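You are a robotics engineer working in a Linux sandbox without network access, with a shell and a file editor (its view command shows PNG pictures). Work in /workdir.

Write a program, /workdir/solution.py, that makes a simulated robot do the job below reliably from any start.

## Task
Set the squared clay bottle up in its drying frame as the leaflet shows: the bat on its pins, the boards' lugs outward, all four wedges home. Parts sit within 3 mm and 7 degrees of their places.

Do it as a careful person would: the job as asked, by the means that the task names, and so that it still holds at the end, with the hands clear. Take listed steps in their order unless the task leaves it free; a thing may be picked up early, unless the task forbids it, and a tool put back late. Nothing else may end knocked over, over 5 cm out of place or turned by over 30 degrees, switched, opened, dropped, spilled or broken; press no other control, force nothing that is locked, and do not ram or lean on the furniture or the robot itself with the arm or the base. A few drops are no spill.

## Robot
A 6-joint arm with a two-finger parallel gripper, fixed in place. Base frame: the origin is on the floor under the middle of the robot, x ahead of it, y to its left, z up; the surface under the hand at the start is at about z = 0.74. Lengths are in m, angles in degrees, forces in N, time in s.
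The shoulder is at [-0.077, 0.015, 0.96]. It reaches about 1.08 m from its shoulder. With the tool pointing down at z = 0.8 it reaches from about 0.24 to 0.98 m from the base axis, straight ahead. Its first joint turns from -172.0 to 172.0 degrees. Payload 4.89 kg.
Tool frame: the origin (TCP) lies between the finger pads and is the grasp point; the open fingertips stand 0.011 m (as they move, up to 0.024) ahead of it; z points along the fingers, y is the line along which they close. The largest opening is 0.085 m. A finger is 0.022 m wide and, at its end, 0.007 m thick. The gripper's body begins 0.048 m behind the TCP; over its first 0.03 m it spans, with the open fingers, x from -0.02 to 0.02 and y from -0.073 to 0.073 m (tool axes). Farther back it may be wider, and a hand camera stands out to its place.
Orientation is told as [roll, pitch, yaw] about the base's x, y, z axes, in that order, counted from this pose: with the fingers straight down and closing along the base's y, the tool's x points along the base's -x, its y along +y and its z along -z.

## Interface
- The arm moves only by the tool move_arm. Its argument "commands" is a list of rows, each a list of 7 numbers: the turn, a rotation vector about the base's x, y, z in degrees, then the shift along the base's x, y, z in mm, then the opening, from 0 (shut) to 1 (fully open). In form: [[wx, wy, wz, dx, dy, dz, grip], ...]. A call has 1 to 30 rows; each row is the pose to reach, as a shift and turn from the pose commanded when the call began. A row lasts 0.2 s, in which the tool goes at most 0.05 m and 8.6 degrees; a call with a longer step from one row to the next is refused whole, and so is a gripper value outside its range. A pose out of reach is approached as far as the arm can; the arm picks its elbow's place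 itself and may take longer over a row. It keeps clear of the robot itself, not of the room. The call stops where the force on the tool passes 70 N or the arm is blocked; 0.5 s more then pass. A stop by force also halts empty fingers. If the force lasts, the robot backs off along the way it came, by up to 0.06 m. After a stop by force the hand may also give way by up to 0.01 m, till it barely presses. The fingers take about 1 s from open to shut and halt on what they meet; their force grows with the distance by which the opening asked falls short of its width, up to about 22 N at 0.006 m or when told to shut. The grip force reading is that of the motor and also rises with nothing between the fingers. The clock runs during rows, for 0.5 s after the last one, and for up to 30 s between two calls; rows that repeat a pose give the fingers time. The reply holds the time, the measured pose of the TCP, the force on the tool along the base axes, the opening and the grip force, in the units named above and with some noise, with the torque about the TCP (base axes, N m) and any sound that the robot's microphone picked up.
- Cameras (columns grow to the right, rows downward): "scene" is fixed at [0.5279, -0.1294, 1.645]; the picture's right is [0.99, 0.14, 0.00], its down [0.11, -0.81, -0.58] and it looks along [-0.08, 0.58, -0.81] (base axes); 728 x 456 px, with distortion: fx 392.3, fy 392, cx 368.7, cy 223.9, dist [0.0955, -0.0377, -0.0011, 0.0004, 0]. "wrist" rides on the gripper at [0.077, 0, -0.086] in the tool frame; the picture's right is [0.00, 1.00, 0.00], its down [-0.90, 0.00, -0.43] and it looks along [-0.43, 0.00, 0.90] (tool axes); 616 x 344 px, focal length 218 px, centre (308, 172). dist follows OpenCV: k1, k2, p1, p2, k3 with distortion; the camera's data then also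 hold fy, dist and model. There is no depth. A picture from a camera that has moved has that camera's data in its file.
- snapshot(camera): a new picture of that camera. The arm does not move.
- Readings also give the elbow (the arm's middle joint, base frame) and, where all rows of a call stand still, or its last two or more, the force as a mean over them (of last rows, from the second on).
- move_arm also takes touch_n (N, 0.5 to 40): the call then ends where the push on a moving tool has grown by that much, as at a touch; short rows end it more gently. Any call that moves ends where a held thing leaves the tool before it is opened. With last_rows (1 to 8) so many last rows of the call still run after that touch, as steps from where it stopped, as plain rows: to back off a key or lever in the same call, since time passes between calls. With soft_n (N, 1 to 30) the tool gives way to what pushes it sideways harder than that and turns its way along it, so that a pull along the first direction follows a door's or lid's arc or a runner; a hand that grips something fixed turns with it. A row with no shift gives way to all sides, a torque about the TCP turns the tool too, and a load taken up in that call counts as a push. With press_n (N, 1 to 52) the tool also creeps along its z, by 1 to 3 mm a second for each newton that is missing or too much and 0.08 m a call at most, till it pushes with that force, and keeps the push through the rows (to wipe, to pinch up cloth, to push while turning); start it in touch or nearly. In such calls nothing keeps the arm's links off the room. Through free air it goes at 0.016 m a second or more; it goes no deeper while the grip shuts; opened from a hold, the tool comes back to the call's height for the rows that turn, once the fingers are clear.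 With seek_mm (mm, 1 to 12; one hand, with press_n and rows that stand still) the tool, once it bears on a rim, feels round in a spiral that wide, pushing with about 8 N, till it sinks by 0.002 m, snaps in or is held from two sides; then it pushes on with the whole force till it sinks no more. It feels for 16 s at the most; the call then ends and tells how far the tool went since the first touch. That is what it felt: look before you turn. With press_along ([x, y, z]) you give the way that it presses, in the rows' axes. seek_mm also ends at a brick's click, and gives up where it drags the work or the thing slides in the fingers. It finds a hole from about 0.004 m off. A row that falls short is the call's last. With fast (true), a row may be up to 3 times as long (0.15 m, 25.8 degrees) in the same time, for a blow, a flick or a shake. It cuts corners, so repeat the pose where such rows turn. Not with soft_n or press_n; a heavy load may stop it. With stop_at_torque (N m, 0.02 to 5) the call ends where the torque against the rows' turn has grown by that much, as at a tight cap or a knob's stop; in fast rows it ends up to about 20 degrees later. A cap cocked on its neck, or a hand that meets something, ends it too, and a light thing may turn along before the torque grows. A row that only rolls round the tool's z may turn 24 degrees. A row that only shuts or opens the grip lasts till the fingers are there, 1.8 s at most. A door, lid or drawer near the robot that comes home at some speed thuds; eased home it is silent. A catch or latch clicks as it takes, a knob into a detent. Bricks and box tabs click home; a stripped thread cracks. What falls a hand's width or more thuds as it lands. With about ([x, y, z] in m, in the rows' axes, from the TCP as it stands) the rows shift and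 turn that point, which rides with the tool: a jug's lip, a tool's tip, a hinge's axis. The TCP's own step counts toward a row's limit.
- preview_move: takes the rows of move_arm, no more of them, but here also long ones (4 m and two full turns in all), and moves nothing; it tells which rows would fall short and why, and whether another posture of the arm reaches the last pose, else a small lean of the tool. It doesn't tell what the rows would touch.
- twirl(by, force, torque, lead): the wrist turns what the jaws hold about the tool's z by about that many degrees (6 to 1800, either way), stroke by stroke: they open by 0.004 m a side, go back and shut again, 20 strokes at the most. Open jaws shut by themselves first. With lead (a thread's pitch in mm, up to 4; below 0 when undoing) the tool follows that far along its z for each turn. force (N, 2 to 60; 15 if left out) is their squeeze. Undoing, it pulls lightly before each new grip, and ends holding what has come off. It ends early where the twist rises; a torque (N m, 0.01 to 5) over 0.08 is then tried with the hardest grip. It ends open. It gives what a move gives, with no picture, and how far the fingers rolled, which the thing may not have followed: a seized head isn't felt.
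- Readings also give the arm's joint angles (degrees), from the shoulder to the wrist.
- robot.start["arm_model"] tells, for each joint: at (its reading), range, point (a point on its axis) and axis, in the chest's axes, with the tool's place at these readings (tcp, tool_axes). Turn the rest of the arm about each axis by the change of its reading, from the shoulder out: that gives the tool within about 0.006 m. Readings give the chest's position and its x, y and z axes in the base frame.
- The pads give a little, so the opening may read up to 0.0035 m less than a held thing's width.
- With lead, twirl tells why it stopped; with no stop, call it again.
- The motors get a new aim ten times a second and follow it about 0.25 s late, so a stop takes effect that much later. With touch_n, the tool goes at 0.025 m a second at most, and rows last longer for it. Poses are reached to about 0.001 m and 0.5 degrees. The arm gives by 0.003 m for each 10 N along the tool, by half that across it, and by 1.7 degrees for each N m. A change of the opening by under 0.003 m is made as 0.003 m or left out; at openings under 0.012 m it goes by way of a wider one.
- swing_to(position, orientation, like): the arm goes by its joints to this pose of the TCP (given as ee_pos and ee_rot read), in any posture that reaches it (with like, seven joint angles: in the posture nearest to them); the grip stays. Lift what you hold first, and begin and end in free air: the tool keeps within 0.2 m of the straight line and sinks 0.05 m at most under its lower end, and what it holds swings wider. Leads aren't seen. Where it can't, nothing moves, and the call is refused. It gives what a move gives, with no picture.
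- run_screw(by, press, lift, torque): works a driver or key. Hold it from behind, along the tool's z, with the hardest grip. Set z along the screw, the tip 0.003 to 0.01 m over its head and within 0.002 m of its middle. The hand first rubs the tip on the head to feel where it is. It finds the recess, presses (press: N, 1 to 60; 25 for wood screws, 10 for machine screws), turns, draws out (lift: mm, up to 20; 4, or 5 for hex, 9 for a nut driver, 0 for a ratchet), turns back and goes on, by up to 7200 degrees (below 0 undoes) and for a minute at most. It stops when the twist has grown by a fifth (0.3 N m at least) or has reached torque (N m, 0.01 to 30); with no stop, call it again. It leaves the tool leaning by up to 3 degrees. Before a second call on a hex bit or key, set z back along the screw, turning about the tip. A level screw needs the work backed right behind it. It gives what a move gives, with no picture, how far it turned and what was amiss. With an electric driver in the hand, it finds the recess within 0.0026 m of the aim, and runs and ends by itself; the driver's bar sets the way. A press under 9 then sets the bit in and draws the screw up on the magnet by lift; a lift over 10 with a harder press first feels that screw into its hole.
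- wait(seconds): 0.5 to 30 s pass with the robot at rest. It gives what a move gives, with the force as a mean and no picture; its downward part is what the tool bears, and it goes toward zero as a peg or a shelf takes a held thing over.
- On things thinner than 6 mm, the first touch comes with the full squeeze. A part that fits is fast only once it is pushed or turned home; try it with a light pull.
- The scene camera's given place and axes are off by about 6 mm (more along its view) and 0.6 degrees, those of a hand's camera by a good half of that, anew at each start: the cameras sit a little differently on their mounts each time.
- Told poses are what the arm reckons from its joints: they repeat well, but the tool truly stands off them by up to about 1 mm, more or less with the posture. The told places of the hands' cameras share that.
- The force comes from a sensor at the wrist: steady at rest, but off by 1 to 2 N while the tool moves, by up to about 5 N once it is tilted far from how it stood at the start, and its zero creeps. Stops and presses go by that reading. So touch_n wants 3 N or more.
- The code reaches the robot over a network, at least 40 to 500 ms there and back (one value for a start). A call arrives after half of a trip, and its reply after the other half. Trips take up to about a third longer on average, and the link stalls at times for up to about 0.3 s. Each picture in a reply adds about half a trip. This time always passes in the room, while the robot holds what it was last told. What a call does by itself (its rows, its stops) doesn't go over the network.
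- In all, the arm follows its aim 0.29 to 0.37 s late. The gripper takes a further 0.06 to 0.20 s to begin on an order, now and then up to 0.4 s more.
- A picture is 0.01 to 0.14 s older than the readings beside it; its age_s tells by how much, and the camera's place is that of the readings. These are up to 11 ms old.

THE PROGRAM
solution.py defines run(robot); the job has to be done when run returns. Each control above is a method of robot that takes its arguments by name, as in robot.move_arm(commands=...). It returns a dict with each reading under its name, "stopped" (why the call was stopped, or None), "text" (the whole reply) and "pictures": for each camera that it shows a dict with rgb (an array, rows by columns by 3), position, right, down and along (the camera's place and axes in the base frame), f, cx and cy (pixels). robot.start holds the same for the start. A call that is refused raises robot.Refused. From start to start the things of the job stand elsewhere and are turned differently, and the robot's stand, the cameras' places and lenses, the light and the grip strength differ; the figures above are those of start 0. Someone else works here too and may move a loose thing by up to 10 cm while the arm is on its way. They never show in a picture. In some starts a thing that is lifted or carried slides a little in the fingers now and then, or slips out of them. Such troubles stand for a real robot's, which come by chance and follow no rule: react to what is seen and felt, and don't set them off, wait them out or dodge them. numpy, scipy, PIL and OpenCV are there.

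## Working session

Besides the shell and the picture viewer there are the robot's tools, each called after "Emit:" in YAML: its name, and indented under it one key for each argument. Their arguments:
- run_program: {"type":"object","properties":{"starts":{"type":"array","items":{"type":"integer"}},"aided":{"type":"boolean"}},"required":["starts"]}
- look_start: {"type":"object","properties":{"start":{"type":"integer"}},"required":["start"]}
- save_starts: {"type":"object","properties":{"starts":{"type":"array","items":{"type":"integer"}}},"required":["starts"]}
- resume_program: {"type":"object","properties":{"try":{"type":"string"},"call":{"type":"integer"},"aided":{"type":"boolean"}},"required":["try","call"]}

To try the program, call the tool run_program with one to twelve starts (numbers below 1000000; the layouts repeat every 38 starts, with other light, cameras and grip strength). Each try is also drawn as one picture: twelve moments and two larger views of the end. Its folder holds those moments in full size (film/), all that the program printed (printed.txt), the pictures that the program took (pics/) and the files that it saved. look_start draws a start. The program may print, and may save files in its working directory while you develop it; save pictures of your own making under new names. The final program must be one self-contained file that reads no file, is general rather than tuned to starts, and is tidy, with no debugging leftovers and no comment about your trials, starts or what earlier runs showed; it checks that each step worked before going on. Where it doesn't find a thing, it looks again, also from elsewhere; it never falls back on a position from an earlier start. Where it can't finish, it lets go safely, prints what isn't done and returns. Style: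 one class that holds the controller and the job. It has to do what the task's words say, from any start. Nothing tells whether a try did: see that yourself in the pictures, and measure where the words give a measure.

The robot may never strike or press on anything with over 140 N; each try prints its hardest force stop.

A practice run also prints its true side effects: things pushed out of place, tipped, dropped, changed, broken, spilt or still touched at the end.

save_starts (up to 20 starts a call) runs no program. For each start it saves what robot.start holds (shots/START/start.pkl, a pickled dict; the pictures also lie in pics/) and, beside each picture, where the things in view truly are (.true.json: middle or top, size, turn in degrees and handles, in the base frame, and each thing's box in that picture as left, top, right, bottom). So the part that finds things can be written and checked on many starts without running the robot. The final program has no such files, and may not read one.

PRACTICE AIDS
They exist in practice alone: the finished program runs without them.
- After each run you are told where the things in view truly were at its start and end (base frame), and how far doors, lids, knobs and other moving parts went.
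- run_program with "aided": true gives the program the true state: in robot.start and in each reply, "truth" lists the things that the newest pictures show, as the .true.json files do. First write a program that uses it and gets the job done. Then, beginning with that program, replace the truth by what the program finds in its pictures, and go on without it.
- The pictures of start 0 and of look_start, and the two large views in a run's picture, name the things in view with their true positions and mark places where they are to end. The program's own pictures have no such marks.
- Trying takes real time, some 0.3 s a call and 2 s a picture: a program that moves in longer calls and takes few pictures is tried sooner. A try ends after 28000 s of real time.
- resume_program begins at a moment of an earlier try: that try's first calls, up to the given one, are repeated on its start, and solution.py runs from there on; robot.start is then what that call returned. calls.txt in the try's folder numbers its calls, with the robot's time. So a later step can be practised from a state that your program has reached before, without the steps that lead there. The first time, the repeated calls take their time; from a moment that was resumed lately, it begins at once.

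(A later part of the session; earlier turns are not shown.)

```bash
cd /workdir && cat src/e_plan.py
```

```text
# ---------------------------------------------------------------- room to move

FAR, TALLEST, ARM_RADIUS = 40.0, 290.0, 56.0


def gaps(points, things, room=None, reach=FAR):
    """Distances of points from the nearest thing and, given a room, from what stands round the bare table."""
    flat = points.reshape(-1, 3)
    least = np.full(len(flat), reach)
    low = np.flatnonzero(flat[:, 2] < TABLE + TALLEST + reach)
    spots = flat[low]
    if room is not None:
        height = spots[:, 2] - TABLE
        aside = look_up(room, room.clear, spots) + 10 + 0.25 * height
        least[low] = np.minimum(reach, np.maximum(aside, height - TALLEST))
    squares = np.einsum("ij,ij->i", spots, spots)
    for thing in things:
        shape, centre = thing.shape, middle(thing)
        near = np.flatnonzero(squares - spots @ (2 * centre) < (shape.radius + reach) ** 2 - centre @ centre)
        if len(near):
            local = (spots[near] - thing.pose[:3, 3]) @ thing.pose[:3, :3]
            boxed = (np.abs(local - shape.middle) < shape.high - shape.middle + reach).all(1)
            index = low[near[boxed]]
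            least[index] = np.minimum(least[index], depth_in(shape, local[boxed]))
    return least.reshape(points.shape[:-1])


def leeway(tools, opening, things, room, load=None):
    """For each tool pose: the joints' slack, the gap to all around, and the height above the table.
    load holds the points of a carried thing, in the tool's frame."""
    tools = np.asarray(tools)
    arm = posture(tools)
    found = Record(slack=arm.slack.reshape(tools.shape[:-2]), gap=np.full(tools.shape[:-2], -FAR),
                   height=np.zeros(tools.shape[:-2]))
    reached = found.slack > 0
    if reached.any():
        skin = hand_points(round(opening))
        points = placed(tools[reached], skin if load is None else np.concatenate([skin, load]))
        spine = arm.spine[reached.ravel()]
        arm_gap = np.minimum(gaps(spine, things, room, FAR + ARM_RADIUS), spine[..., 2] - TABLE).min(1) - ARM_RADIUS
        found.gap[reached] = np.minimum(gaps(points, things, room).min(1), arm_gap)
        found.height[reached] = points[..., 2].min(1) - TABLE
    return found


def skin_of(shape, pose):
    return placed(pose, shape.points[:260])


def raised(tool, z):
    """The tool at this height, drawn in or pushed out as far as the arm's reach asks."""
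    radii = norm(tool[:2, 3]) + np.array(sorted(range(-290, 200, 10), key=abs))
    poses = [frame(tool[:3, :3], polar(radius, bearing(tool[:2, 3]), z)) for radius in radii]
    return poses[int(np.argmax(posture(poses).slack > min(4, posture(tool).slack[0] - 0.5)))]


def route(start, end, measure, margin, floor=0.0):
    """The lowest way up, round the base and down that keeps the margin; failing that, the widest; or None."""
    def widths(poses):
        found = measure(poses)
        return np.minimum(found.gap, found.height)

    at_ends = np.minimum(widths([start, end]) - 2, margin)
    best, best_spare = None, 3.0 - margin
    for rise, bow in product((0, 20, 45, 75, 110, 160, 220), (0, -90, 90)):
        top = max(start[2, 3], end[2, 3], floor) + rise
        up, over = raised(start, top), raised(end, top)
        legs = line(start, up, 12), arc(up, over, bow), line(over, end, 12)
        path = [pose for leg in legs for pose in leg]
        needed = np.repeat([at_ends[0], margin, at_ends[1]], [len(leg) for leg in legs])
        found = widths(path)
        spare = np.where(found > np.minimum(needed, 3.0), found - needed, -np.inf).min()
        if spare >= 0:
            return path
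        if spare > best_spare:
            best, best_spare = path, spare
    return best


# ---------------------------------------------------------------- grasps and places

HOVER, LIFT, SKIM = 50.0, 45.0, 4.0
PRESS_SPOTS = {"board": [(0, 0, 58), (0, 0, 96), (0, 0, 22), (0, 0, 106), (0, 0, 8), (21, 0, 58), (-21, 0, 58)],
               "wedge": [(0, 6, 6), (0, 6, 16), (10, 6, 9), (-10, 6, 9), (0, 2, -9), (0, 1, -22)]}
FLOOR = Record(shape=None, pose=shift())


def grasps(tips, along, closing, width, opening, cost=0.0, roll=0.0):
    """A grasp with the camera on either side: the fingers come along one way, till their middle is at tips."""
    along, closing = np.array(along, float), np.array(closing, float)
    tool = frame(np.stack([np.cross(closing, along), closing, along], 1), tips) @ turn(x=roll)
    return [Record(tool=tool @ turn(z=side) @ shift(z=-fingertip(width)), width=width, opening=opening, cost=cost)
            for side in (0, 180)]


def upright_grasps(tips, width, opening, turns):
    """Grasps from straight above that close along x, and their copies turned about the thing's z."""
    return [grasp for spin in (turn(z=angle) for angle in turns)
            for grasp in grasps(spin[:3, :3] @ tips, -UP, spin[:3, 0], width, opening)]


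def horn_grasps():
    """The collar by one of its horns, for choice with the camera over the collar."""
    found = [grasp for end in (1, -1) for grasp in upright_grasps((46.6, 67 * end, 2.5), 13.8, 25.0, range(0, 360, 90))]
    for grasp in found:
        grasp.cost = 0.7 * (grasp.tool[:2, 0] @ grasp.tool[:2, 3] > 0)
    return found


def top_grasps():
    """A standing board by its edges, with the hand to the lugs' side."""
    return [grasp for bite, lean, offset in product((22, 16), (0, 9, 18), (8.0, 4.0)) for grasp in grasps(
        (0, offset, BOARD_HEIGHT - bite), turn(x=-lean)[:3, :3] @ -UP, (1, 0, 0), BOARD_WIDTH, 64.0,
        0.03 * lean + 0.1 * (22 - bite) + 0.05 * offset)]


def side_grasps(shape, centre, size, spots, bites, rolls=(0,)):
    """Grasps of a slab of this width and thickness round the centre's z axis, by its edges, from either face, with the
    hand leaning towards its top or its foot. The best spot along it and the best bite come first."""
    found = []
    for face, lean, spot, bite, roll in product((1, -1), (55, 45, 35, 25, 12, 0, -20, -40), spots, bites, rolls):
        sine, cosine = np.sin(np.radians(lean)), np.cos(np.radians(lean))
        tips = (0, face * (bite - size[1] / 2 - 11 * abs(sine)), spot)
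        cost = 0.012 * abs(lean - 42) + 0.012 * abs(spot - spots[0]) + 0.09 * (bites[0] - bite) + 0.25 * abs(roll)
        found += grasps(tips, (0, face * cosine, -sine), (1, 0, 0), size[0], size[0] + 10, cost, roll)
    for grasp in found:
        grasp.tool = centre @ grasp.tool
    body, hand = [Record(shape=shape, pose=shift())], hand_points(round(size[0] + 10))
    return [grasp for grasp in found if gaps(placed(grasp.tool, hand), body, reach=5.0).min() > 1.5]


# The grasps with which things go to their places, and sets of those with which they can be stood up.
BAT.grasps = upright_grasps((0, 0, -6), 56.9, 60.5, [0])
BOTTLE.grasps = upright_grasps((0, 0, 124), 32.0, 52.0, range(0, 180, 30))
COLLAR.grasps = horn_grasps()
WEDGE.grasps = [grasp for lean in (0, 12, 24) for grasp in grasps(
    (0, 13.0, 4), turn(x=-lean)[:3, :3] @ -UP, (1, 0, 0), 28.0, 39.0, 0.1 * lean)]
BOARD.grasps = top_grasps()
BAT.other_grasps = COLLAR.other_grasps = []
BOARD.other_grasps = [
    side_grasps(BOARD, shift(), (BOARD_WIDTH, 10), (86, 72, 100, 56, 38, 22), (15, 11, 8), (0, 7, -7)),
    side_grasps(BOARD, turn(z=90), (10, BOARD_WIDTH), (66, 52, 104), (30, 22))]
WEDGE.other_grasps = [
    side_grasps(WEDGE, shift(y=6.3), (28, 12.6), (6, 10, 14), (16, 10.8, 9)),
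    side_grasps(WEDGE, shift(y=6.3) @ turn(z=90), (12.6, 28), (6, 10, 14), (24, 18))]
BOTTLE.other_grasps = [side_grasps(BOTTLE, shift(), (56, 56), (60, 45), (42, 34))]


def place(anchor, pose, way, cost=0.0):
    """Where a thing is to go, in the anchor's frame, and the shifts from there at which it pauses on its way in.
    The camera has the best view from the side that the thing comes from."""
    return Record(anchor=anchor, pose=pose, way=[shift(*offset) @ pose for offset in way], cost=cost,
                  side=unit(np.array(way[0]) * [1.0, 1.0, 0.0]))


def tightness(found):
    """The cost of small gaps and of joints near their limits, along the last axis of what leeway() gives."""
    gap, slack = found.gap.min(-1), found.slack.min(-1)
    cost = 12 / np.maximum(gap, 0.1) + 3 / (np.maximum(slack, 0) + 1)
    return np.where((gap > 1.5) & (found.height.min(-1) > 1.2), cost, np.inf)


def placing_costs(tool, opening, places, things, room):
    """The cost of each place, for a hand that holds the thing at this tool pose in its frame."""
    ways = [[spot.way[0], spot.way[-1], spot.way[-1] if spot.anchor is FLOOR else spot.pose] for spot in places]
    ways = [[spot.anchor.pose @ pose @ tool for pose in way] for spot, way in zip(places, ways)]
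    ways = [way + [way[-1] @ shift(z=-back) for back in (20, HOVER)] for way in ways]
    costs = [spot.cost + norm(spot.side) - (spot.pose @ tool)[:3, 0] @ spot.side for spot in places]
    return tightness(leeway(ways, opening, things, room)) + costs


def way_out(thing, others):
    """Shifts that take a thing away: straight up, or first out from under whatever is over it. None if neither."""
    points = placed(thing.pose, thing.shape.points[:600])
    over = [other for other in others if other.shape.name in ("wheel", "board", "bottle")]
    allowed = min(gaps(points, over).min() - 1.0, 1.0)
    for reach, rise in ((0, 3), (6, 20), (14, 20), (25, 3), (25, 20), (50, 3), (80, 3)):
        slides = [polar(reach, azimuth, rise) for azimuth in range(0, 360 if reach else 1, 30)]
        ways = [[slide * share for share in (0.2, 0.5, 1)] + [slide + z * UP for z in range(4, 45, 6)]
                for slide in slides]
        widths = gaps(points + np.array(ways)[:, :, None], over).min((1, 2))
        if widths.max() > allowed:
            slide = slides[widths.argmax()]
            return [slide, slide + LIFT * UP] if reach else [LIFT * UP]
    return None


def choose(thing, options, places, things, room):
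    """The cheapest grasp and place that the hand has room for, or None."""
    others = [other for other in things if other is not thing]
    out = way_out(thing, others)
    if out is None or not places:
        return None
    tools = thing.pose @ np.array([grasp.tool for grasp in options])
    possible = np.flatnonzero((tools[:, 2, 2] < -0.3) & (posture(tools).slack > 0))
    costs = np.array([grasp.cost for grasp in options])
    best = None
    for batch in np.array_split(possible[np.argsort(costs[possible])], len(possible) // 60 + 1):
        if len(batch) == 0 or (best and costs[batch].min() > best.cost):
            break
        ways = [[tool @ shift(z=-back) for back in (0, 10, 25, HOVER)] + [shift(*step) @ tool for step in out]
                for tool in tools[batch]]
        taking = costs[batch] + tightness(leeway(ways, options[0].opening, others, room)) + 3.0 * (len(out) - 1)
        for cost, index in sorted(zip(taking, batch)):
            if cost >= (best.cost if best else np.inf):
                break
            totals = cost + placing_costs(options[index].tool, options[index].opening, places, others, room)
            if totals.min() < (best.cost if best else np.inf):
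                best = Record(thing=thing, grasp=options[index], places=places, out=out, cost=totals.min())
    return best


def rack_places(shape, things):
    """The free slots of the rack for things of this shape."""
    places = []
    for rack in things:
        if rack.shape is RACK and shape is BOARD:
            places += [place(rack, shift(0, y, RACK_FLOOR) @ turn(z=way), [(0, 0, 45), (0, 0, 22.5)])
                       for y in RACK_SLOTS for way in (0, 180)]
        if rack.shape is WEDGE_RACK and shape is WEDGE:
            places += [place(rack, shift(0, y + 3.15, WEDGE_RACK_HEIGHT + 4) @ turn(z=90 - 90 * way) @ shift(y=-2.85),
                             [(0, 0, 58), (0, 1.8 * way, 34)]) for y in WEDGE_SLOTS for way in (1, -1)]
    return [spot for spot in places if gaps(skin_of(shape, spot.anchor.pose @ spot.pose),
                                            [thing for thing in things if thing is not spot.anchor]).min() > 8]


def awkwardness(shape, poses, things, room):
    """How tight it would be to take a thing up from each of these poses, by one of its best grasps."""
    best = [grasp for options in [shape.grasps, *shape.other_grasps]
            for grasp in sorted(options, key=lambda option: option.cost)[:8]]
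    tools = np.array(poses)[:, None] @ np.array([grasp.tool for grasp in best])
    costs, downward = np.full(tools.shape[:2], 12.0), tools[..., 2, 2] < -0.5
    if downward.any():
        ways = np.stack([tools[downward], tools[downward] @ shift(z=-HOVER)], 1)
        found = leeway(ways, best[-1].opening, things, room)
        found.height[:] = FAR
        costs[downward] = np.minimum(tightness(found), 12.0)
    return costs.min(1)


def table_places(shape, things, room, near):
    """Free spots of the table that are easy to reach. A lying thing is turned with its top towards the robot."""
    spots = np.array([polar(radius, bearing(near) + aside, TABLE + 8) for radius in range(450, 800, 45)
                      for aside in range(-60, 61, 4)])
    spare = np.minimum(gaps(spots, things, reach=220.0), look_up(room, room.inside, spots) - 30) - shape.radius
    costs = norm(spots - near, axis=1) / 200 + 120 / np.clip(spare + 20, 1, 140)
    places = []
    for _ in range(4):
        spot, cost = spots[costs.argmin()], costs.min()
        if spare[costs.argmin()] > 5:
            for (rank, bed), heading in product(enumerate(shape.put_downs), (0, 50, -50, 100, -100, 155, -155)):
                pose = turn(z=bearing(spot) + 180 + heading - bearing(bed[:, 2])) @ bed
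                pose = shift(*(spot - placed(pose, shape.middle[None])[0])[:2]) @ pose
                places.append(place(FLOOR, pose, [(0, 0, 28), (0, 0, 6)], cost + rank / 2 + abs(heading) / 100 - 1))
        costs[norm(spots - spot, axis=1) < 110] = np.inf
    for spot, cost in zip(places, awkwardness(shape, [spot.pose for spot in places], things, room) if places else []):
        spot.cost += cost
    return places


def nudge_way(seat, others, room):
    """Tool poses that bring shut fingers down outside a board and in to where it stands upright; None if too tight."""
    tools = [grasp.tool for lean in (0, 12, 24) for grasp in grasps(
        (0, 5.5 + 11 * np.cos(np.radians(lean)), 102), turn(x=-lean)[:3, :3] @ -UP, (1, 0, 0), 0.0, 0.0)]
    ways = [[seat @ shift(0, out, up) @ tool for out, up in ((14, HOVER), (14, 0), (0, 0))] for tool in tools]
    costs = tightness(leeway(ways, 0, others, room))
    return ways[costs.argmin()] if costs.min() < np.inf else None


def poking_tools(spots, things, room):
    """Tool poses that bring the shut fingertips to these spots with room to spare; the upright ones first."""
    tips = np.array([[-11.0, 0, fingertip(0)], [11.0, 0, fingertip(0)]])
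    turned = np.array([turn(z=heading) @ turn(y=-lean) @ DOWN @ turn(z=side) for lean, heading, side in product(
        (0, 15, 30, 42, 52, 62, 72), range(0, 360, 20), (0, 180))])
    ends = placed(turned, tips)
    lower = np.where(np.abs(turned[:, 2, :1]) < 0.01, ends.mean(1), ends[np.arange(len(ends)), ends[..., 2].argmin(1)])
    tools = np.tile(turned, (len(spots), 1, 1))
    tools[:, :3, 3] = (spots[:, None] - lower).reshape(-1, 3)
    entries = [shift(z=rise) @ tools @ shift(z=-back) for rise, back in ((0, 0), (SKIM, 0), (SKIM, 20), (SKIM, HOVER))]
    return tools[tightness(leeway(np.stack(entries, 1), 0, things, room)) < np.inf][:40]


def pushes(thing, ways, others, room):
    """Each way with the tools that push a thing along it from behind."""
    points = placed(thing.pose, thing.shape.points[:600])
    bulk = points[points[:, 2] > lowest(thing) + 7].mean(0)
    points -= bulk
    for way in ways[:20]:
        ahead, left = unit(way), np.cross(UP, unit(way))
        lanes = [(aside, points[np.abs(points @ left - aside) < 10]) for aside in (0, 7, -7, 14, -14)]
        spots = [bulk * [1, 1, 0] + aside * left + ((lane @ ahead).min() - 16) * ahead
                 for aside, lane in lanes if (lane[:, 2] + bulk[2] > lowest(thing) + 7).sum() > 12]
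        yield way, poking_tools(np.reshape(spots, (-1, 3)) + (lowest(thing) + 3) * UP, others + [thing], room), False


def drags(thing, ways, others, room):
    """Each way with the tools that press on a thing's top to draw it along."""
    spots = placed(thing.pose, np.array(PRESS_SPOTS.get(thing.shape.name, [thing.shape.middle]), float))
    columns = spots[:, None] + np.arange(60, -15, -0.25)[:, None] * UP
    tools = poking_tools(columns[np.arange(len(spots)), (gaps(columns, [thing]) < 0).argmax(1)], others, room)
    for way in ways:
        yield way, tools, True


def drag_plan(thing, things, room, attempt):
    """How shut fingers can push or draw a thing to where there is more room; None if they can't.
    Only a flat board is better drawn than pushed. Each attempt leans to other ways."""
    others = [other for other in things if other is not thing]
    points = placed(thing.pose, thing.shape.points[:600])
    allowed = min(gaps(points, others).min() - 1.0, 4.0)
    if thing.pose[2, 2] > 0.7 or allowed < -8:
        return None

    ways = np.array([0 * UP] + [polar(reach, azimuth, 0.0) for reach in (40, 80, 120, 170, 230)
                                for azimuth in range(0, 360, 20)])
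    ends = points + ways[:, None]
    spare = np.minimum(gaps(ends, others, reach=120.0), look_up(room, room.inside, ends) - 20).min(1)
    overreach = np.maximum(0.0, norm((middle(thing) + ways - SHOULDER)[:, :2], axis=1) - 880)
    awkward = awkwardness(thing.shape, [shift(*way) @ thing.pose for way in ways], others, room)
    merits = spare - overreach - 0.1 * norm(ways, axis=1) - 4 * awkward
    leanings = np.random.default_rng(attempt).normal(0, min(4 * attempt, 20), len(ways))
    ways = [ways[index] for index in np.argsort(leanings - merits) if merits[index] > merits[0] + 5
            and gaps(points + np.linspace(0.05, 1, 20)[:, None, None] * ways[index], others).min() > allowed]
    kinds = (drags, pushes) if thing.shape is BOARD and abs(thing.pose[2, 1]) > 0.85 else (pushes, drags)
    for way, tools, press in (option for kind in kinds for option in kind(thing, ways, others, room)):
        steps = [shift(*share * way) @ tools for share in (0, 0.15, 0.3, 0.5, 0.75, 1)]
        steps.append(shift(z=SKIM) @ steps[-1] @ shift(z=-HOVER))
        costs = tightness(leeway(np.stack(steps, 1), 0, others, room)) + np.arange(len(tools)) * 0.02
        if costs.min(initial=np.inf) < np.inf:
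            return Record(thing=thing, tool=tools[costs.argmin()], way=way, press=press)
    return None
```

```bash
cd /workdir && cat src/a_base.py
```

```text
"""Sets the squared clay bottle up in its drying frame.

Order of work, as on the leaflet: bat, two boards, bottle, two boards, collar, four wedges.
Everything is found with the wrist camera, by fitting the parts' edges to its pictures.
Each move is: look closely, grip, see how the part sits in the fingers, feel it home, and look whether it is there.
Boards that lie on the table are first stood up in their rack. What has been moved or has slipped is looked for again.
Lengths are in mm, angles in degrees, poses are 4 x 4 matrices in the robot's base frame.
"""
from contextlib import suppress
from functools import lru_cache
from itertools import combinations, cycle, islice, product
from types import SimpleNamespace as Record

import cv2
import numpy as np
from numpy.linalg import inv, norm
from scipy.optimize import least_squares
from scipy.spatial import ConvexHull
from scipy.spatial.transform import Rotation

TABLE, STAND_TOP = 740.0, 770.0
UP = np.array([0.0, 0.0, 1.0])


# ---------------------------------------------------------------- poses

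def frame(axes, origin):
    pose = np.eye(4)
    pose[:3, :3], pose[:3, 3] = axes, origin
    return pose


def shift(x=0.0, y=0.0, z=0.0):
    return frame(np.eye(3), (x, y, z))


def turn(x=0.0, y=0.0, z=0.0):
    """The pose that is turned by this rotation vector."""
    return frame(cv2.Rodrigues(np.radians([float(x), float(y), float(z)]))[0], 0.0)


def placed(pose, points):
    """Points of a pose's own frame, seen from outside it. Takes a stack of poses too."""
    return points @ np.swapaxes(pose[..., :3, :3], -1, -2) + pose[..., None, :3, 3]


def unit(vectors):
    return vectors / (norm(vectors, axis=-1, keepdims=True) + 1e-12)


def bearing(vector):
    return np.degrees(np.arctan2(vector[1], vector[0]))


def polar(radius, azimuth, z=TABLE):
    return np.array([radius * np.cos(np.radians(azimuth)), radius * np.sin(np.radians(azimuth)), z])


def difference(start, end):
    """The turn and the shift, along the base's axes, that lead from one pose to another."""
    spin = Rotation.from_matrix(end[:3, :3] @ start[:3, :3].T).as_rotvec(degrees=True)
    return spin, end[:3, 3] - start[:3, 3]


def apart(start, end):
    """Angle and distance between two poses."""
    return tuple(norm(part) for part in difference(start, end))


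def line(start, end, step, angle=7.5):
    """Evenly spaced poses after start, up to end."""
    spin, way = difference(start, end)
    count = int(np.ceil(max(norm(way) / step, norm(spin) / angle, 1e-6)))
    return [frame(turn(*spin * share)[:3, :3] @ start[:3, :3], start[:3, 3] + way * share)
            for share in np.arange(1, count + 1) / count]


def polyline(corners, step, angle=7.5):
    return [pose for start, end in zip(corners, corners[1:]) for pose in line(start, end, step, angle)]


# ---------------------------------------------------------------- the arm

DOWN = turn(y=180)
SHOULDER = np.array([60.0, 0.0, 960.0])
UPPER_ARM, FOREARM, SIDE_STEP, WRIST_STEP, HAND = 425.0, 392.0, 134.0, 100.0, 242.0
JOINT_LOW = np.array([-165.0, -14.0, 14.0, -62.0, 20.0, -174.0])
JOINT_HIGH = np.array([165.0, 108.0, 157.0, 250.0, 150.0, 174.0])
FULLY_OPEN = 85.0


def posture(tools):
    """Inverse kinematics, elbow up, for a stack of tool poses."""
    tools = np.asarray(tools).reshape(-1, 4, 4)
    x, y, z, tcp = (tools[:, :3, k] for k in range(4))
    wrist = tcp - HAND * z - SHOULDER
    reach = np.maximum(np.hypot(wrist[:, 0], wrist[:, 1]), SIDE_STEP)
    swing = np.arctan2(wrist[:, 1], wrist[:, 0]) - np.arcsin(SIDE_STEP / reach)
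    ahead = np.stack([np.cos(swing), np.sin(swing), 0 * swing], 1)
    left = np.cross(UP, ahead)
    link = unit(np.cross(z, left))
    knee = wrist - WRIST_STEP * link
    out, high = (knee * ahead).sum(1), knee[:, 2]
    cosine = np.clip((out ** 2 + high ** 2 - UPPER_ARM ** 2 - FOREARM ** 2) / (2 * UPPER_ARM * FOREARM), -1, 1)
    bend = np.arccos(cosine)
    lean = np.arctan2(out, high) - np.arctan2(FOREARM * np.sin(bend), UPPER_ARM + FOREARM * cosine)
    pitch = np.arctan2(-link[:, 2], (link * ahead).sum(1))
    side = np.arccos(np.clip((z * left).sum(1), -1, 1))
    roll = np.arctan2((link * y).sum(1), -(link * x).sum(1))
    joints = np.degrees(np.stack([swing, lean, bend, lean + bend - pitch, side, roll], 1))
    elbow = UPPER_ARM * (np.sin(lean)[:, None] * ahead + np.cos(lean)[:, None] * UP)
    cuff = knee - SIDE_STEP * left
    spine = [wrist + 90 * z, wrist + 45 * z, wrist, wrist - 15 * z, (wrist + knee) / 2, knee, knee - 12 * link,
             (knee + cuff) / 2, cuff] + [cuff + (elbow - cuff) * share for share in (0.15, 0.3, 0.5)]
    return Record(slack=np.minimum(joints - JOINT_LOW, JOINT_HIGH - joints).min(1),
                  angles=np.degrees(np.stack([swing, pitch, side, roll], 1)), spine=np.stack(spine, 1) + SHOULDER)


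def tool_axes(swing, pitch, side, roll):
    """The tool's axes for the four angles that posture() gives."""
    return (turn(z=swing) @ turn(y=pitch) @ turn(x=90 - side) @ DOWN @ turn(z=roll))[:3, :3]


def arc(start, end, bow=0.0):
    """Poses from start to end, round the base, that keep the wrist's joints within their ranges."""
    angles = posture([start, end]).angles
    radii = [norm(pose[:2, 3]) for pose in (start, end)]
    azimuths = [bearing(pose[:2, 3]) for pose in (start, end)]
    length = norm(end[:3, 3] - start[:3, 3]) + 2 * abs(bow)
    count = int(np.ceil(max(length / 12, np.abs(angles[1] - angles[0]).sum() / 4, 1)))
    poses = []
    for share in np.arange(1, count + 1) / count:
        def mix(a, b):
            return a + (b - a) * share
        spot = polar(mix(*radii) + bow * np.sin(np.pi * share), mix(*azimuths), mix(start[2, 3], end[2, 3]))
        poses.append(frame(tool_axes(*mix(*angles)), spot))
    return poses


def fingertip(opening):
    """How far the fingertips stand ahead of the TCP."""
    return float(np.interp(opening, [0, 13, 28, 42, 54, 60, 72, 85], [23.9, 24, 23.5, 22.2, 19.9, 18.9, 15.5, 10.7]))


def box(x0, x1, y0, y1, z0, z1):
    return np.array(list(product((x0, x1), (y0, y1), (z0, z1))), float)


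def finger_boxes(opening):
    half, tip = opening / 2, fingertip(opening)
    one = [box(-11, 11, half, half + 7.5, tip - 39, tip),
           box(-10, 10, half + 5, half + 13.5, tip - 39, tip - 7),
           box(-10, 10, half + 5, half + 24, tip - 45, tip - 30),
           box(-20, 20, half - 6, half + 38, tip - 60, tip - 39),
           box(-20, 20, 20, min(73, half + 46), -90, tip - 55)]
    return one + [corners * [1, -1, 1] for corners in one]


@lru_cache(None)
def hand_points(opening):
    """Points on the skin of the fingers, the gripper's body and its cameras, in the tool's frame."""
    rigid = [box(-20, 20, -25, 25, -90, -48), box(-34, 34, -34, 34, -150, -85),
             box(62, 99, -22, 22, -114, -76), box(34, 62, -15, 15, -125, -100), box(-52, -30, -17, 17, -120, -72)]
    points = []
    for corners in finger_boxes(opening) + rigid:
        low, high = corners.min(0), corners.max(0)
        pitch = 7.5 if high[2] > 0 else 16
        grid = np.array(list(product(*(np.linspace(a, b, int(np.ceil((b - a) / pitch)) + 1)
                                       for a, b in zip(low, high)))))
        on_faces = (np.isclose(grid, low) | np.isclose(grid, high)).sum(1)
        points.append(grid[(on_faces > 1) | np.isclose(grid[:, 2], high[2])])
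    return np.concatenate(points)


# ---------------------------------------------------------------- the parts' shapes

def ring(radius, z, x=0.0, sides=24):
    angles = (np.arange(sides) + 0.5) * 2 * np.pi / sides
    radius = radius / np.cos(np.pi / sides)
    return np.stack([x + radius * np.cos(angles), radius * np.sin(angles), np.full(sides, float(z))], 1)


def drum(radius, z0, z1, top_radius=None, x=0.0, sides=24):
    return np.concatenate([ring(radius, z0, x, sides), ring(top_radius or radius, z1, x, sides)])


def oblong(x0, x1, y0, y1, z):
    return np.array([[x0, y0, z], [x1, y0, z], [x1, y1, z], [x0, y1, z]], float)


def squircle(half, power, z):
    points = ring(1.0, z, sides=32)
    points[:, :2] *= half / norm(points[:, :2], power, axis=1, keepdims=True)
    return points


def depth_in(shape, points):
    """Distance of points from a shape, negative inside it; a little short off its corners."""
    if len(points) > 2000:
        return np.concatenate([depth_in(shape, batch) for batch in np.array_split(points, len(points) // 2000 + 1)])
    return np.maximum.reduceat(shape.planes[:, :3] @ points.T + shape.planes[:, 3:], shape.first).min(0)


def make_shape(name, solids, marks=(), unseen=(), pitch=3.0, crease=0.8):
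    """A rigid body of convex solids, with points along its edges. Marks are outlines on level faces."""
    planes, edges = [], []
    for index, corners in enumerate([*solids, *unseen]):
        hull = ConvexHull(corners)
        planes.append(np.unique(hull.equations.round(5), axis=0))
        for face, others in enumerate(hull.neighbors if index < len(solids) else ()):
            for k, other in enumerate(others):
                normals = hull.equations[[face, other], :3]
                if other > face and normals[0] @ normals[1] < 0.9995:
                    edges.append((*corners[np.delete(hull.simplices[face], k)], *normals, False))
    edges += [(a, b, UP, UP, True) for loop in marks for a, b in zip(loop, np.roll(loop, -1, 0))]
    shape = Record(name=name, solids=list(solids), pitch=pitch,
                   planes=np.concatenate(planes), first=np.cumsum([0] + [len(p) for p in planes[:-1]]))
    samples = []
    for a, b, one, other, mark in edges:
        count = max(1, round(norm(b - a) / pitch))
        samples += [(a + (b - a) * (k + 0.5) / count, unit(b - a), one, other, [mark] * 3) for k in range(count)]
    samples = np.random.default_rng(0).permutation(np.array(samples, float))
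    points, along, one, other, mark = samples.transpose(1, 0, 2)
    mark = mark[:, 0] > 0
    out, across = unit(one + other), unit(one - other)
    free = [depth_in(shape, points + 0.3 * (out + sign * 1.6 * across)) > 0 for sign in (1, -1)]
    covered = depth_in(shape, points + 0.3 * out) < 0
    keep = mark | np.where(covered, free[0] != free[1], free[0] & free[1])
    lift = 0.4 * np.where(covered[:, None], np.where(free[0][:, None], across, -across), out)
    shape.points, shape.along, shape.one, shape.other = points[keep], along[keep], one[keep], other[keep]
    shape.lifted = (points + lift)[keep]
    shape.sharp = (mark | ((one * other).sum(1) < crease))[keep]
    everything = np.concatenate([*solids, *unseen])
    shape.low, shape.high = everything.min(0), everything.max(0)
    shape.middle = (shape.low + shape.high) / 2
    shape.radius = norm(everything - shape.middle, axis=1).max()
    between = (shape.points + np.roll(shape.points, 1, 0)) / 2
    shape.inner = between[np.argsort(depth_in(shape, between))[:40]]
    return shape


def section(half_width, y0, y1, z):
    return oblong(-half_width, half_width, y0, y1, z)


PIN_RADIUS, SLOT_RADIUS, SLOT_DEPTH, BAT_HEIGHT = 85.0, 33.9, 18.0, 27.0
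BOARD_WIDTH, BOARD_HEIGHT, LUG_TOP = 54.0, 116.0, 92.0
COLLAR_HEIGHT, HEAD_HEIGHT, BOTTLE_HEIGHT = 16.0, 20.0, 150.0
RACK_SLOTS, RACK_FLOOR = (-78.0, -26.0, 26.0, 78.0), 8.0
WEDGE_SLOTS, WEDGE_RACK_HEIGHT = (-72.0, -24.0, 24.0, 72.0), 44.0

# A board's origin is the middle of its foot, a wedge's the top of its blade; both have y outward.
BOARD = make_shape("board", [
    np.concatenate([section(25.5, -3.5, 3.5, 0), section(27, -5, 5, 2.5), section(27, -5, 5, 108),
                    section(27, -5, 1.75, 115.6)]),
    box(15, 26, 5, 13, 83, 91.6), box(-26, -15, 5, 13, 83, 91.6)], pitch=2.5, crease=0.9)
WEDGE = make_shape("wedge", [box(-13.95, 13.95, 0.2, 12.4, -0.4, 19.35),
                             np.concatenate([section(10, 0.2, 6.4, -0.4), section(7.55, 0, 1.4, -34.6)])], pitch=1.5)
COLLAR = make_shape("collar", [placed(turn(z=90 * k), box(*sides, 0, COLLAR_HEIGHT)) for k in range(4) for sides in (
    (45.15, 53.5, -74, 74), (39.7, 45.15, 10.6, 74), (39.7, 45.15, -74, -10.6))])
BOTTLE = make_shape("bottle", [
    np.concatenate([squircle(26, 6, 0), squircle(28, 6, 4), squircle(28, 6, 88), squircle(21, 2.5, 106),
                    ring(13, 121)]),
    drum(13, 121, 140),
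    np.concatenate([ring(13, 140), ring(17.5, 146), ring(18.2, 147.7), ring(17.5, 149.3), ring(15.8, BOTTLE_HEIGHT)])],
    pitch=2.5)
# The bat's origin is the top of its plinth; its holes, and the wheel's pins, lie on the x axis.
BAT = make_shape(
    "bat",
    [drum(100, -BAT_HEIGHT, -SLOT_DEPTH, sides=64), box(-51, 51, -51, 51, -SLOT_DEPTH, 0),
     box(-20, 20, 76, 88, -SLOT_DEPTH, -0.5), box(-20, 20, -88, -76, -SLOT_DEPTH, -0.5)],
    marks=[mark for side in (1, -1) for mark in (
        oblong(side * 28.45, side * 39.3, -27.7, 27.7, 0), ring(6.1, -SLOT_DEPTH, side * PIN_RADIUS))])
PINS = make_shape("pins", [drum(4.8, 0, 14.5, 2.6, side * PIN_RADIUS, 16) for side in (1, -1)], pitch=1.0)
WHEEL = make_shape("wheel", [drum(97.6, -10, 0, sides=64), *PINS.solids], unseen=[drum(60, -45, -10, sides=12)],
                   pitch=1.5)
STAND = make_shape("stand", [box(-50, 50, -50, 50, 0, STAND_TOP - TABLE)])
RACK = make_shape("board rack", [box(-38, 38, -100, 100, 0, 26)],
                  marks=[section(28, y - 5.8, y + 5.8, 26) for y in RACK_SLOTS])
WEDGE_RACK = make_shape("wedge rack", [box(-22, 22, -95, 95, 0, WEDGE_RACK_HEIGHT)],
                        marks=[section(10.4, y, y + 6.3, WEDGE_RACK_HEIGHT) for y in WEDGE_SLOTS])
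# The leaflet leans back from its lower edge, whose middle is its origin.
LEAFLET = make_shape("leaflet", [np.concatenate([section(210, 0, 191.5, 0), section(210, 149, 151, 265)])], pitch=4.0)
```

```bash
cd /workdir && grep -n "!!\|=====" runs/034_start2015/trace.txt | cut -c1-220 | head -70
```

```text
2:[28 t63] ===== bat
3:[28 t63] !! move away bottle[537, 349, 815] 0.58 Linf t0
5:[33 t99] take bottle cost 3.7 to !! table grasp (0.0 0.0 147.1 | 127.3 127.3 0.0) out 1
8:[42 t122] !! lose bottle[537, 350, 861] 0.56 Linf t0
9:[42 t122] !! say Trying again: the bottle slipped out of the fingers.
10:[42 t122] !! search [537. 350. 770.]
12:[48 t134] ===== bat
13:[48 t134] !! move away bottle[446, 307, 768] 0.52 Linf t90
15:[53 t151] !! make room bottle[446, 307, 768] 0.49 Linf t90
16:[53 t151] !! drag bottle[446, 307, 768] 0.49 Linf t90 [ 31. -26.   0.] (374.0 317.6 766.4 | 152.0 -26.8 74.2)
18:[62 t176] !! lose bottle[446, 307, 768] 0.49 Linf t90
19:[62 t176] !! dragged [368. 306. 804.] [ 2.9  2.3 -0.3]
20:[62 t176] !! search [468. 289. 770.]
22:[70 t198] ===== bat
23:[70 t198] !! move away bottle[469, 295, 768] 0.47 Linf t90
25:[75 t214] take bottle cost 5.1 to !! table grasp (0.0 7.6 73.8 | 100.8 100.8 -41.8) out 1
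28:[94 t262]   hold same 0.39 slid 0.70 (-1.0 -3.2 -2.5 | -1.5 0.9 0.2) chg (-0.2 -3.2 -2.6 | -1.5 0.2 -0.4) w55.9 !! SLID
31:[100 t275] ===== bat
37:[122 t322] !! lose bat[445, 446, 817] 0.71 Linf t0
38:[122 t322] !! say Trying again: the bat slipped out of the fingers.
39:[122 t322] !! search [445. 446. 770.]
41:[129 t338] ===== board 1
50:[157 t406] ===== board 1
56:[174 t452] !! lose board[634, 361, 893] 0.63 L70 t0
57:[174 t452] !! say Trying again: (test) let the board fall.
58:[174 t452] !! search [634. 361. 770.]
60:[180 t464] ===== board 1
70:[214 t549] ===== board 1
79:[242 t613] ===== board 1
90:[276 t690] ===== board 2
99:[306 t760] ===== board 2
105:[329 t815]   hold same 0.29 slid 0.67 (-0.2 1.4 -6.3 | 0.7 0.2 0.8) chg (-0.0 1.6 -6.3 | 0.8 0.0 0.2) w54.1 !! SLID
110:[340 t840] ===== bottle
115:[356 t885] !! say Trying again: the arm was stopped on its way.
116:[356 t885] !! set aside 0
117:[364 t900]   hold same 0.29 slid 0.52 (2.3 -0.3 7.2 | 0.0 -1.1 -1.5) chg (2.0 -1.7 7.2 | -0.5 -0.9 -5.4) w30.4 !! SLID
120:[370 t915] ===== bottle
125:[387 t964] !! say Trying again: the arm was stopped on its way.
126:[387 t964] !! set aside 0
127:[395 t980]   hold same 0.27 slid 0.46 (2.1 0.2 6.3 | 0.2 -0.9 -2.7) chg (1.9 -0.7 6.3 | -0.1 -0.8 -5.0) w30.4 !! SLID
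128:[397 t985]   kept 0.46 of 113 !!
130:[401 t994] ===== bottle
135:[418 t1041] !! lose bottle[419, 410, 1015] 0.51 Linf t0
136:[418 t1041] !! say Trying again: (test) let the bottle fall.
137:[418 t1041] !! search [419. 410. 770.]
139:[425 t1058] ===== bottle
141:[430 t1092] take bottle cost 11.5 to !! table grasp (0.0 8.4 68.3 | 87.3 -87.3 55.6) out 1
144:[438 t1111] !! lose bottle[462, 236, 813] 0.49 Linf t90
145:[438 t1111] !! say Trying again: the bottle slipped out of the fingers.
146:[438 t1111] !! search [462. 236. 770.]
149:[450 t1157] ===== bottle
151:[454 t1167] take bottle cost 12.5 to !! table grasp (0.0 8.4 68.3 | 87.3 -87.3 55.6) out 1
157:[476 t1213] ===== bottle
162:[492 t1255] !! say Trying again: the arm was stopped on its way.
163:[492 t1255] !! set aside 0
164:[499 t1267]   hold same 0.26 slid 0.57 (1.4 -2.6 8.4 | -1.5 -1.1 4.9) chg (1.9 -1.7 8.4 | -1.1 -1.3 5.8) w30.4 !! SLID
167:[505 t1281] ===== bottle
172:[521 t1326] !! say Trying again: the arm was stopped on its way.
173:[521 t1326] !! set aside 0
174:[528 t1338]   hold same 0.27 slid 0.59 (1.0 -2.2 8.0 | -1.2 -0.8 4.9) chg (1.5 -1.3 8.0 | -0.8 -1.0 5.2) w30.4 !! SLID
177:[534 t1352] ===== bottle
182:[548 t1390] !! lose bottle[412, 173, 861] 0.46 Linf t0
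183:[548 t1390] !! say Trying again: the bottle slipped out of the fingers.
184:[548 t1390] !! search [412. 173. 770.]
186:[555 t1409] ===== bottle
188:[560 t1428] take bottle cost 16.2 to !! table grasp (0.0 7.6 73.8 | 100.8 100.8 -41.8) out 1
194:[582 t1474] ===== bottle
199:[598 t1520] !! say Trying again: the arm was stopped on its way.
200:[598 t1520] !! set aside 0
201:[605 t1531]   hold same 0.33 slid 0.48 (0.3 0.6 9.1 | 0.3 -0.2 -2.9) chg (-0.7 -1.1 9.1 | -0.4 0.1 -3.1) w30.7 !! SLID
```

```bash
cd /workdir && cat dev/trace.py; cat dev/drop.py; cat build.py
```

```text
import traceback as _tb
_F=open('trace.txt','w'); _J=Record(job=None,pics=[],robot=None,truth={},t0=0)
def _p(*a): print('[%d t%.0f]'%(_J.robot.n,_J.robot.last.get('t',0) if 't' in _J.robot.last else _J.t0),*a,flush=True,file=_F)
def _pose(T): return '(%.1f %.1f %.1f | %s)'%(*T[:3,3],' '.join('%.1f'%v for v in Rotation.from_matrix(T[:3,:3]).as_rotvec(degrees=True)))
def _rel(A,B):
    return _pose(inv(A)@B)
def _state(job): return [(t.shape.name,t.pose.copy(),getattr(t,'score',0),t is job.held) for t in job.things]
def _wrap(name,after=None,before=None):
    if not hasattr(Job,name): return
    f=getattr(Job,name)
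    def g(self,*a,**k):
        c=before(self,*a,**k) if before else None
        try: r=f(self,*a,**k)
        finally:
            for p in _J.pics[::-1][:14]:
                if name not in('snap','read','send','follow','feel') and p['open']:
                    p['by']=name; p['open']=name in('look','fit_hold','confirm','lose')
                    if 'picture' in p: p['tool'],p['camera']=p['picture'].tool,p['picture'].camera
                    p['things']=[(n,p['tool']@self.grip.hold if h else T,sc,h) for n,T,sc,h in _state(self)]
                    if not p['open']: p.pop('picture',None)
        if after: after(self,r,c,*a,**k)
        return r
    setattr(Job,name,g)
def _snap(s,r,c):
    _J.pics.append(dict(n=_J.robot.n,picture=r,open=True,things=_state(s),by='',tool=r.tool,camera=r.camera,opening=r.opening))
def _read(s,r,c,reply): _J.t0=reply['t']
_wrap('snap',_snap); _wrap('read',_read)
def _th(t): return '%s%s %.2f L%.0f t%.0f%s'%(t.shape.name,middle(t).round().astype(int).tolist(),getattr(t,'score',0),getattr(t,'lead',0),np.degrees(np.arccos(np.clip(t.pose[2,2],-1,1))),'' if getattr(t,'level',1) else '~')
_wrap('advance',before=lambda s,st:_p('=====',st.name))
_wrap('add_missing',lambda s,r,c,*a:_p('found',', '.join(_th(t) for t in s.things if not among(t,c)),'| missing',[(a.name,n) for a,n in s.missing()]),lambda s,*a:list(s.things))
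_wrap('refit',lambda s,r,c,t,*a,**k:_p('refit',r,_th(t),'moved',_rel(c,t.pose)),lambda s,t,*a,**k:t.pose.copy())
def _hm(s,r,c,t,p):
    tr=Record(shape=t.shape,pose=t.pose); O=[o for o in s.things if o is not t]; fit(tr,[p],O,SEATED,reaches=(3,1.5))
    _p('  there %.2f n%d'%agreement(tr,[p],O),'of %.2f'%t.score,'!! MOVED' if r else '')
_wrap('has_moved',_hm)
_wrap('weigh',lambda s,r,c:(_p('  weight %.2f'%(r-_J.w),'!!' if r-_J.w>1.9 else '') if s.held else setattr(_J,'w',r)))
_wrap('look',lambda s,r,c,t,d,h,sl:_p('  !! views',len(r),'of',len(h)) if len(r)<len(h) else None)
_wrap('inspect'); _wrap('set_opening'); _wrap('notice_moves')
_wrap('lose',before=lambda s,t,*a:_p('!! lose',_th(t)))
_wrap('search',before=lambda s:_p('!! search',s.last_seen.round()))
_wrap('set_aside',before=lambda s,*a:_p('!! set aside',*a))
_wrap('take',before=lambda s,plan,*a:_p('take',plan.thing.shape.name,'cost %.1f'%plan.cost,'to',getattr(plan.places[0].anchor.shape,'name','!! table'),'grasp',_pose(plan.grasp.tool),'out',len(plan.out)))
def _tip(s,a,b):
    d=inv(shift(z=12))@b@inv(a)@shift(z=12); return _pose(d)
def _mh(s,r,c,spot):
    same,slid=_J.fits[-2:]; ch=apart(same.pose,s.held.pose)[1]>1e-6
    _p('  hold same %.2f slid %.2f'%(same.score,slid.score),_rel(same.pose,slid.pose),'chg',_rel(c,s.grip.hold),'w%.1f'%s.width,('!! SLID' if apart(same.pose,slid.pose)[1]>1.3 else 'slid') if ch else ''); _J.fits=[]
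_J.fits=[]
_wrap('fit_hold',lambda s,r,c,*a:_J.fits.append(r))
_wrap('measure_hold',_mh,lambda s,*a:s.grip.hold.copy())
_wrap('edges_kept',lambda s,r,c,p:_p('  kept %.2f of %d'%(r,np.isfinite(s.grip.edges).sum()),'!!' if r<.5 else ''))
_wrap('check_anchor',lambda s,r,c,a,p:_p('  anchor %.2f n%d'%agreement(a,[p],s.things),'%.1fd/%.1f'%apart(c,a.pose),'!!') if a.shape and a.shape is not WHEEL and (apart(c,a.pose)[1]>1.2 or agreement(a,[p],s.things)[0]<.35) else None,lambda s,a,p:a.pose.copy())
_wrap('insert',lambda s,r,c,spot,h:_p('  insert',getattr(spot.anchor.shape,'name','floor'),len(h),r,'short %.1f'%s.short_of(spot),'' if r else '!!'))
_wrap('drag',lambda s,r,c,p:_p('!! dragged',s.tool[:3,3].round(),s.force),lambda s,p:_p('!! drag',_th(p.thing),p.way.round(),_pose(p.tool)))
_wrap('move_away',before=lambda s,t:_p('!! move away',_th(t)))
_lean0=lean_of
def lean_of(seat,*a):
    r=_lean0(seat,*a); _p('  lean %.1f'%r,'!!' if r>1 else ''); return r
_wrap('straighten_boards')
_wrap('make_room',before=lambda s,t:_p('!! make room',_th(t)))
def _feel(s,r,c,poses,*a,**k):
    d=apart(poses[-1],s.tool)[1]
    if not r and (d>5.5 or a): _p('  feel',a,'left %.1f'%d,'!!' if d>6.5 else '')
_wrap('feel',_feel)
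def _cf(s,r,c,t,st,P):
    a,d=s.misses(t,st); _p('confirm',st.name,'%.1fd/%.1f s%.2f'%(a,d,t.score),'' if t.level else '!! RIVAL','!!' if a>4 or d>2.2 else '')
_wrap('confirm',_cf)
_print=print
def print(*a,**k):
    if 'file' in k: _print(*a,**k)
    else: _p('!! say',*a); _print(*a)
_run=run
def run(robot):
    _J.robot=robot=_Logged(robot); t=_time.time()
    try: _run(robot)
    except Exception as e: _p(_tb.format_exc()[-1500:]); print(repr(e))
    finally:
        _p('end; real %.0f s, cpu %.0f s, pictures %d, MB %d'%(_time.time()-t,_time.process_time(),len(_J.pics),__import__('resource').getrusage(0).ru_maxrss//1024)); robot.save()
        if type(robot.r).__name__!='Replay':
            with open('trace.pkl','wb') as f: _pickle.dump([{k:p[k] for k in('n','by','things','tool','camera','opening')} for p in _J.pics],f)
_DROP=Record(rng=None,left=None,count=0)
_ODDS={'bat':.3,'bottle':.25,'collar':.5,'board':.22,'wedge':.4}
_take0,_send0=Job.take,Job.send
def _take(self,plan,pictures):
    if _DROP.rng is None: _DROP.rng=np.random.default_rng(int(abs(self.mount).sum()*1e6)%2**31)
    _DROP.left=None
    if _DROP.count<6 and _DROP.rng.random()<_ODDS[plan.thing.shape.name]: _DROP.left=int(_DROP.rng.integers(5,42))
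    return _take0(self,plan,pictures)
def _send(self,poses,**options):
    moving=apart(poses[0],poses[-1])[1]>0.01 or apart(self.tool,poses[0])[1]>0.01
    if options and self.held: _DROP.left=None
    if not self.held or _DROP.left is None or not moving: return _send0(self,poses,**options)
    if _DROP.left>=len(poses):
        _DROP.left-=len(poses); return _send0(self,poses)
    k,_DROP.left=_DROP.left,None; _DROP.count+=1
    if k: _send0(self,poses[:k])
    lost,self.held=self.held,None; self.opening=min(85.,self.grip.opening+(0 if lost.shape is BAT else 4))
    _send0(self,[self.tool]*6)
    self.lose(lost,middle(lost))
    raise InterruptedError(f"(test) let the {lost.shape.name} fall")
Job.take,Job.send=_take,_send
import sys,glob
parts=sorted(glob.glob('/workdir/src/[a-y]_*.py'))
s=''.join(open(p).read() for p in parts)
open('/workdir/w/sol.py','w').write(s)
for tail in sys.argv[1:]: s+='\n\n'+open(f'/workdir/dev/{tail}.py').read()
open('/workdir/solution.py','w').write(s); print(len(s.splitlines()),'lines')
```

```bash
cd /workdir && sed -n 41,122p runs/034_start2015/trace.txt | cut -c1-200; ls runs/034_start2015 | head -20
```

```text
[129 t338] ===== board 1
[134 t357] refit True board[501, 196, 746] 0.66 L148 t84 moved (0.1 0.0 -0.1 | 0.0 -0.0 0.0)
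[134 t357] take board cost 4.9 to board rack grasp (0.0 -12.6 97.4 | -94.2 94.2 49.0) out 1
[138 t366]   there 0.76 n156 of 0.66 
[140 t371]   there 0.75 n154 of 0.66 
[144 t380]   weight 0.99 
[151 t391]   hold same 0.73 slid 0.74 (-0.1 0.1 0.1 | -0.0 0.1 -0.2) chg (0.5 0.1 0.3 | 0.0 -0.2 0.3) w54.1 
[153 t395]   kept 0.85 of 114 
[155 t402]   insert board rack 1 True short 0.4 
[157 t406] ===== board 1
[162 t418] refit True board[782, 281, 806] 0.63 L70 t0 moved (-0.5 0.1 0.1 | 0.0 -0.0 0.1)
[162 t418] take board cost 1.0 to bat grasp (0.0 4.0 113.9 | 127.3 127.3 0.0) out 1
[166 t430]   there 0.43 n171 of 0.63 
[168 t436]   there 0.55 n166 of 0.63 
[172 t444]   weight 0.99 
[174 t452] !! lose board[634, 361, 893] 0.63 L70 t0
[174 t452] !! say Trying again: (test) let the board fall.
[174 t452] !! search [634. 361. 770.]
[180 t464] found board[634, 362, 798] 0.61 L49 t0 | missing []
[180 t464] ===== board 1
[186 t486] refit True board[634, 361, 798] 0.56 L83 t0 moved (-0.0 -0.2 -0.0 | 0.0 0.0 -0.2)
[186 t486] take board cost 1.0 to bat grasp (0.0 4.0 113.9 | 127.3 127.3 0.0) out 1
[190 t496]   there 0.46 n201 of 0.56 
[192 t502]   there 0.66 n195 of 0.56 
[196 t510]   weight 1.09 
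[204 t526]   hold same 0.62 slid 0.63 (0.0 0.2 0.1 | 0.1 -0.1 0.1) chg (-0.5 0.3 -0.0 | 0.1 0.2 0.1) w54.1 
[206 t529]   kept 0.93 of 149 
[208 t537]   insert bat 1 True short 0.5 
[214 t549] confirm bat 0.0d/0.6 s0.69  
[214 t549] ===== board 1
[220 t565] refit True board[776, 111, 746] 0.66 L166 t84 moved (0.3 0.1 -0.2 | -0.0 -0.1 0.0)
[220 t565] take board cost 5.2 to board rack grasp (0.0 -12.7 94.4 | -87.3 87.3 55.6) out 1
[223 t572]   there 0.76 n156 of 0.66 
[225 t578]   there 0.73 n150 of 0.66 
[229 t586]   weight 1.30 
[236 t598]   hold same 0.72 slid 0.75 (0.0 -0.5 0.3 | -0.2 -0.1 -0.2) chg (-0.2 -0.2 0.2 | -0.0 0.1 0.8) w54.1 
[238 t602]   kept 0.86 of 115 
[240 t609]   insert board rack 1 True short 0.1 
[242 t613] ===== board 1
[248 t626] refit True board[708, 207, 806] 0.61 L81 t0 moved (-0.7 0.6 0.1 | 0.0 -0.0 -1.0)
[248 t626] take board cost 1.8 to bat grasp (0.0 4.0 113.9 | 127.3 127.3 0.0) out 1
[252 t638]   there 0.43 n171 of 0.61 
[254 t643]   there 0.53 n167 of 0.61 
[258 t652]   weight 1.12 
[265 t663]   hold same 0.56 slid 0.61 (0.1 1.5 -0.3 | 0.9 -0.1 0.1) chg (0.1 0.2 0.0 | 0.1 -0.1 0.1) w54.1 
[267 t667]   kept 0.81 of 157 
[269 t674]   insert bat 1 True short 1.0 
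[276 t690] confirm bat 0.2d/0.5 s0.70  
[276 t690] confirm board 1 0.1d/0.3 s0.56  
[276 t690] ===== board 2
[282 t705] refit True board[923, 312, 746] 0.81 L153 t84 moved (-0.3 -0.0 -0.3 | 0.0 0.1 -0.0)
[282 t705] take board cost 5.2 to board rack grasp (0.0 -11.8 100.1 | -100.8 100.8 41.8) out 1
[286 t716]   there 0.75 n182 of 0.81 
[288 t722]   there 0.80 n153 of 0.81 
[292 t731]   weight 0.89 
[300 t745]   hold same 0.70 slid 0.73 (0.0 0.2 -0.2 | 0.2 -0.1 -0.1) chg (-1.0 -0.1 -0.4 | -0.0 0.6 0.1) w54.1 
[302 t749]   kept 0.89 of 120 
[304 t756]   insert board rack 1 True short 0.5 
[306 t760] ===== board 2
[311 t772] refit True board[782, 279, 806] 0.62 L74 t0 moved (0.6 -0.4 0.1 | 0.0 -0.0 -0.4)
[311 t772] take board cost 4.0 to bat grasp (0.0 14.1 112.9 | 117.6 117.6 -18.6) out 1
[315 t784]   there 0.50 n178 of 0.62 
[317 t790]   there 0.63 n178 of 0.62 
[321 t799]   weight 1.17 
[329 t815]   hold same 0.29 slid 0.67 (-0.2 1.4 -6.3 | 0.7 0.2 0.8) chg (-0.0 1.6 -6.3 | 0.8 0.0 0.2) w54.1 !! SLID
[331 t819]   kept 0.82 of 188 
[333 t826]   insert bat 1 True short 0.8 
[340 t840] confirm bat 0.2d/0.7 s0.68  
[340 t840] confirm board 2 0.2d/1.5 s0.26  
[340 t840] ===== bottle
[345 t854] refit True bottle[224, 391, 815] 0.55 Linf t0 moved (-0.4 -0.3 0.1 | -0.0 0.0 0.0)
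[345 t854] take bottle cost 1.1 to bat grasp (0.0 0.0 147.1 | 46.6 173.9 0.0) out 1
[348 t861]   there 0.51 n210 of 0.55 
[350 t866]   there 0.54 n238 of 0.55 
[356 t885] !! say Trying again: the arm was stopped on its way.
[356 t885] !! set aside 0
[364 t900]   hold same 0.29 slid 0.52 (2.3 -0.3 7.2 | 0.0 -1.1 -1.5) chg (2.0 -1.7 7.2 | -0.5 -0.9 -5.4) w30.4 !! SLID
[366 t906]   kept 0.82 of 122 
[368 t912]   insert floor 1 True short -2.2 
[370 t915] ===== bottle
[376 t933] refit True bottle[224, 391, 815] 0.52 Linf t0 moved (-0.1 0.5 -0.1 | -0.0 0.0 -2.5)
[376 t933] take bottle cost 1.1 to bat grasp (0.0 0.0 147.1 | 46.6 173.9 0.0) out 1
calls.txt
film
film.png
log.pkl
pics
printed.txt
solution.py
trace.pkl
trace.txt
```

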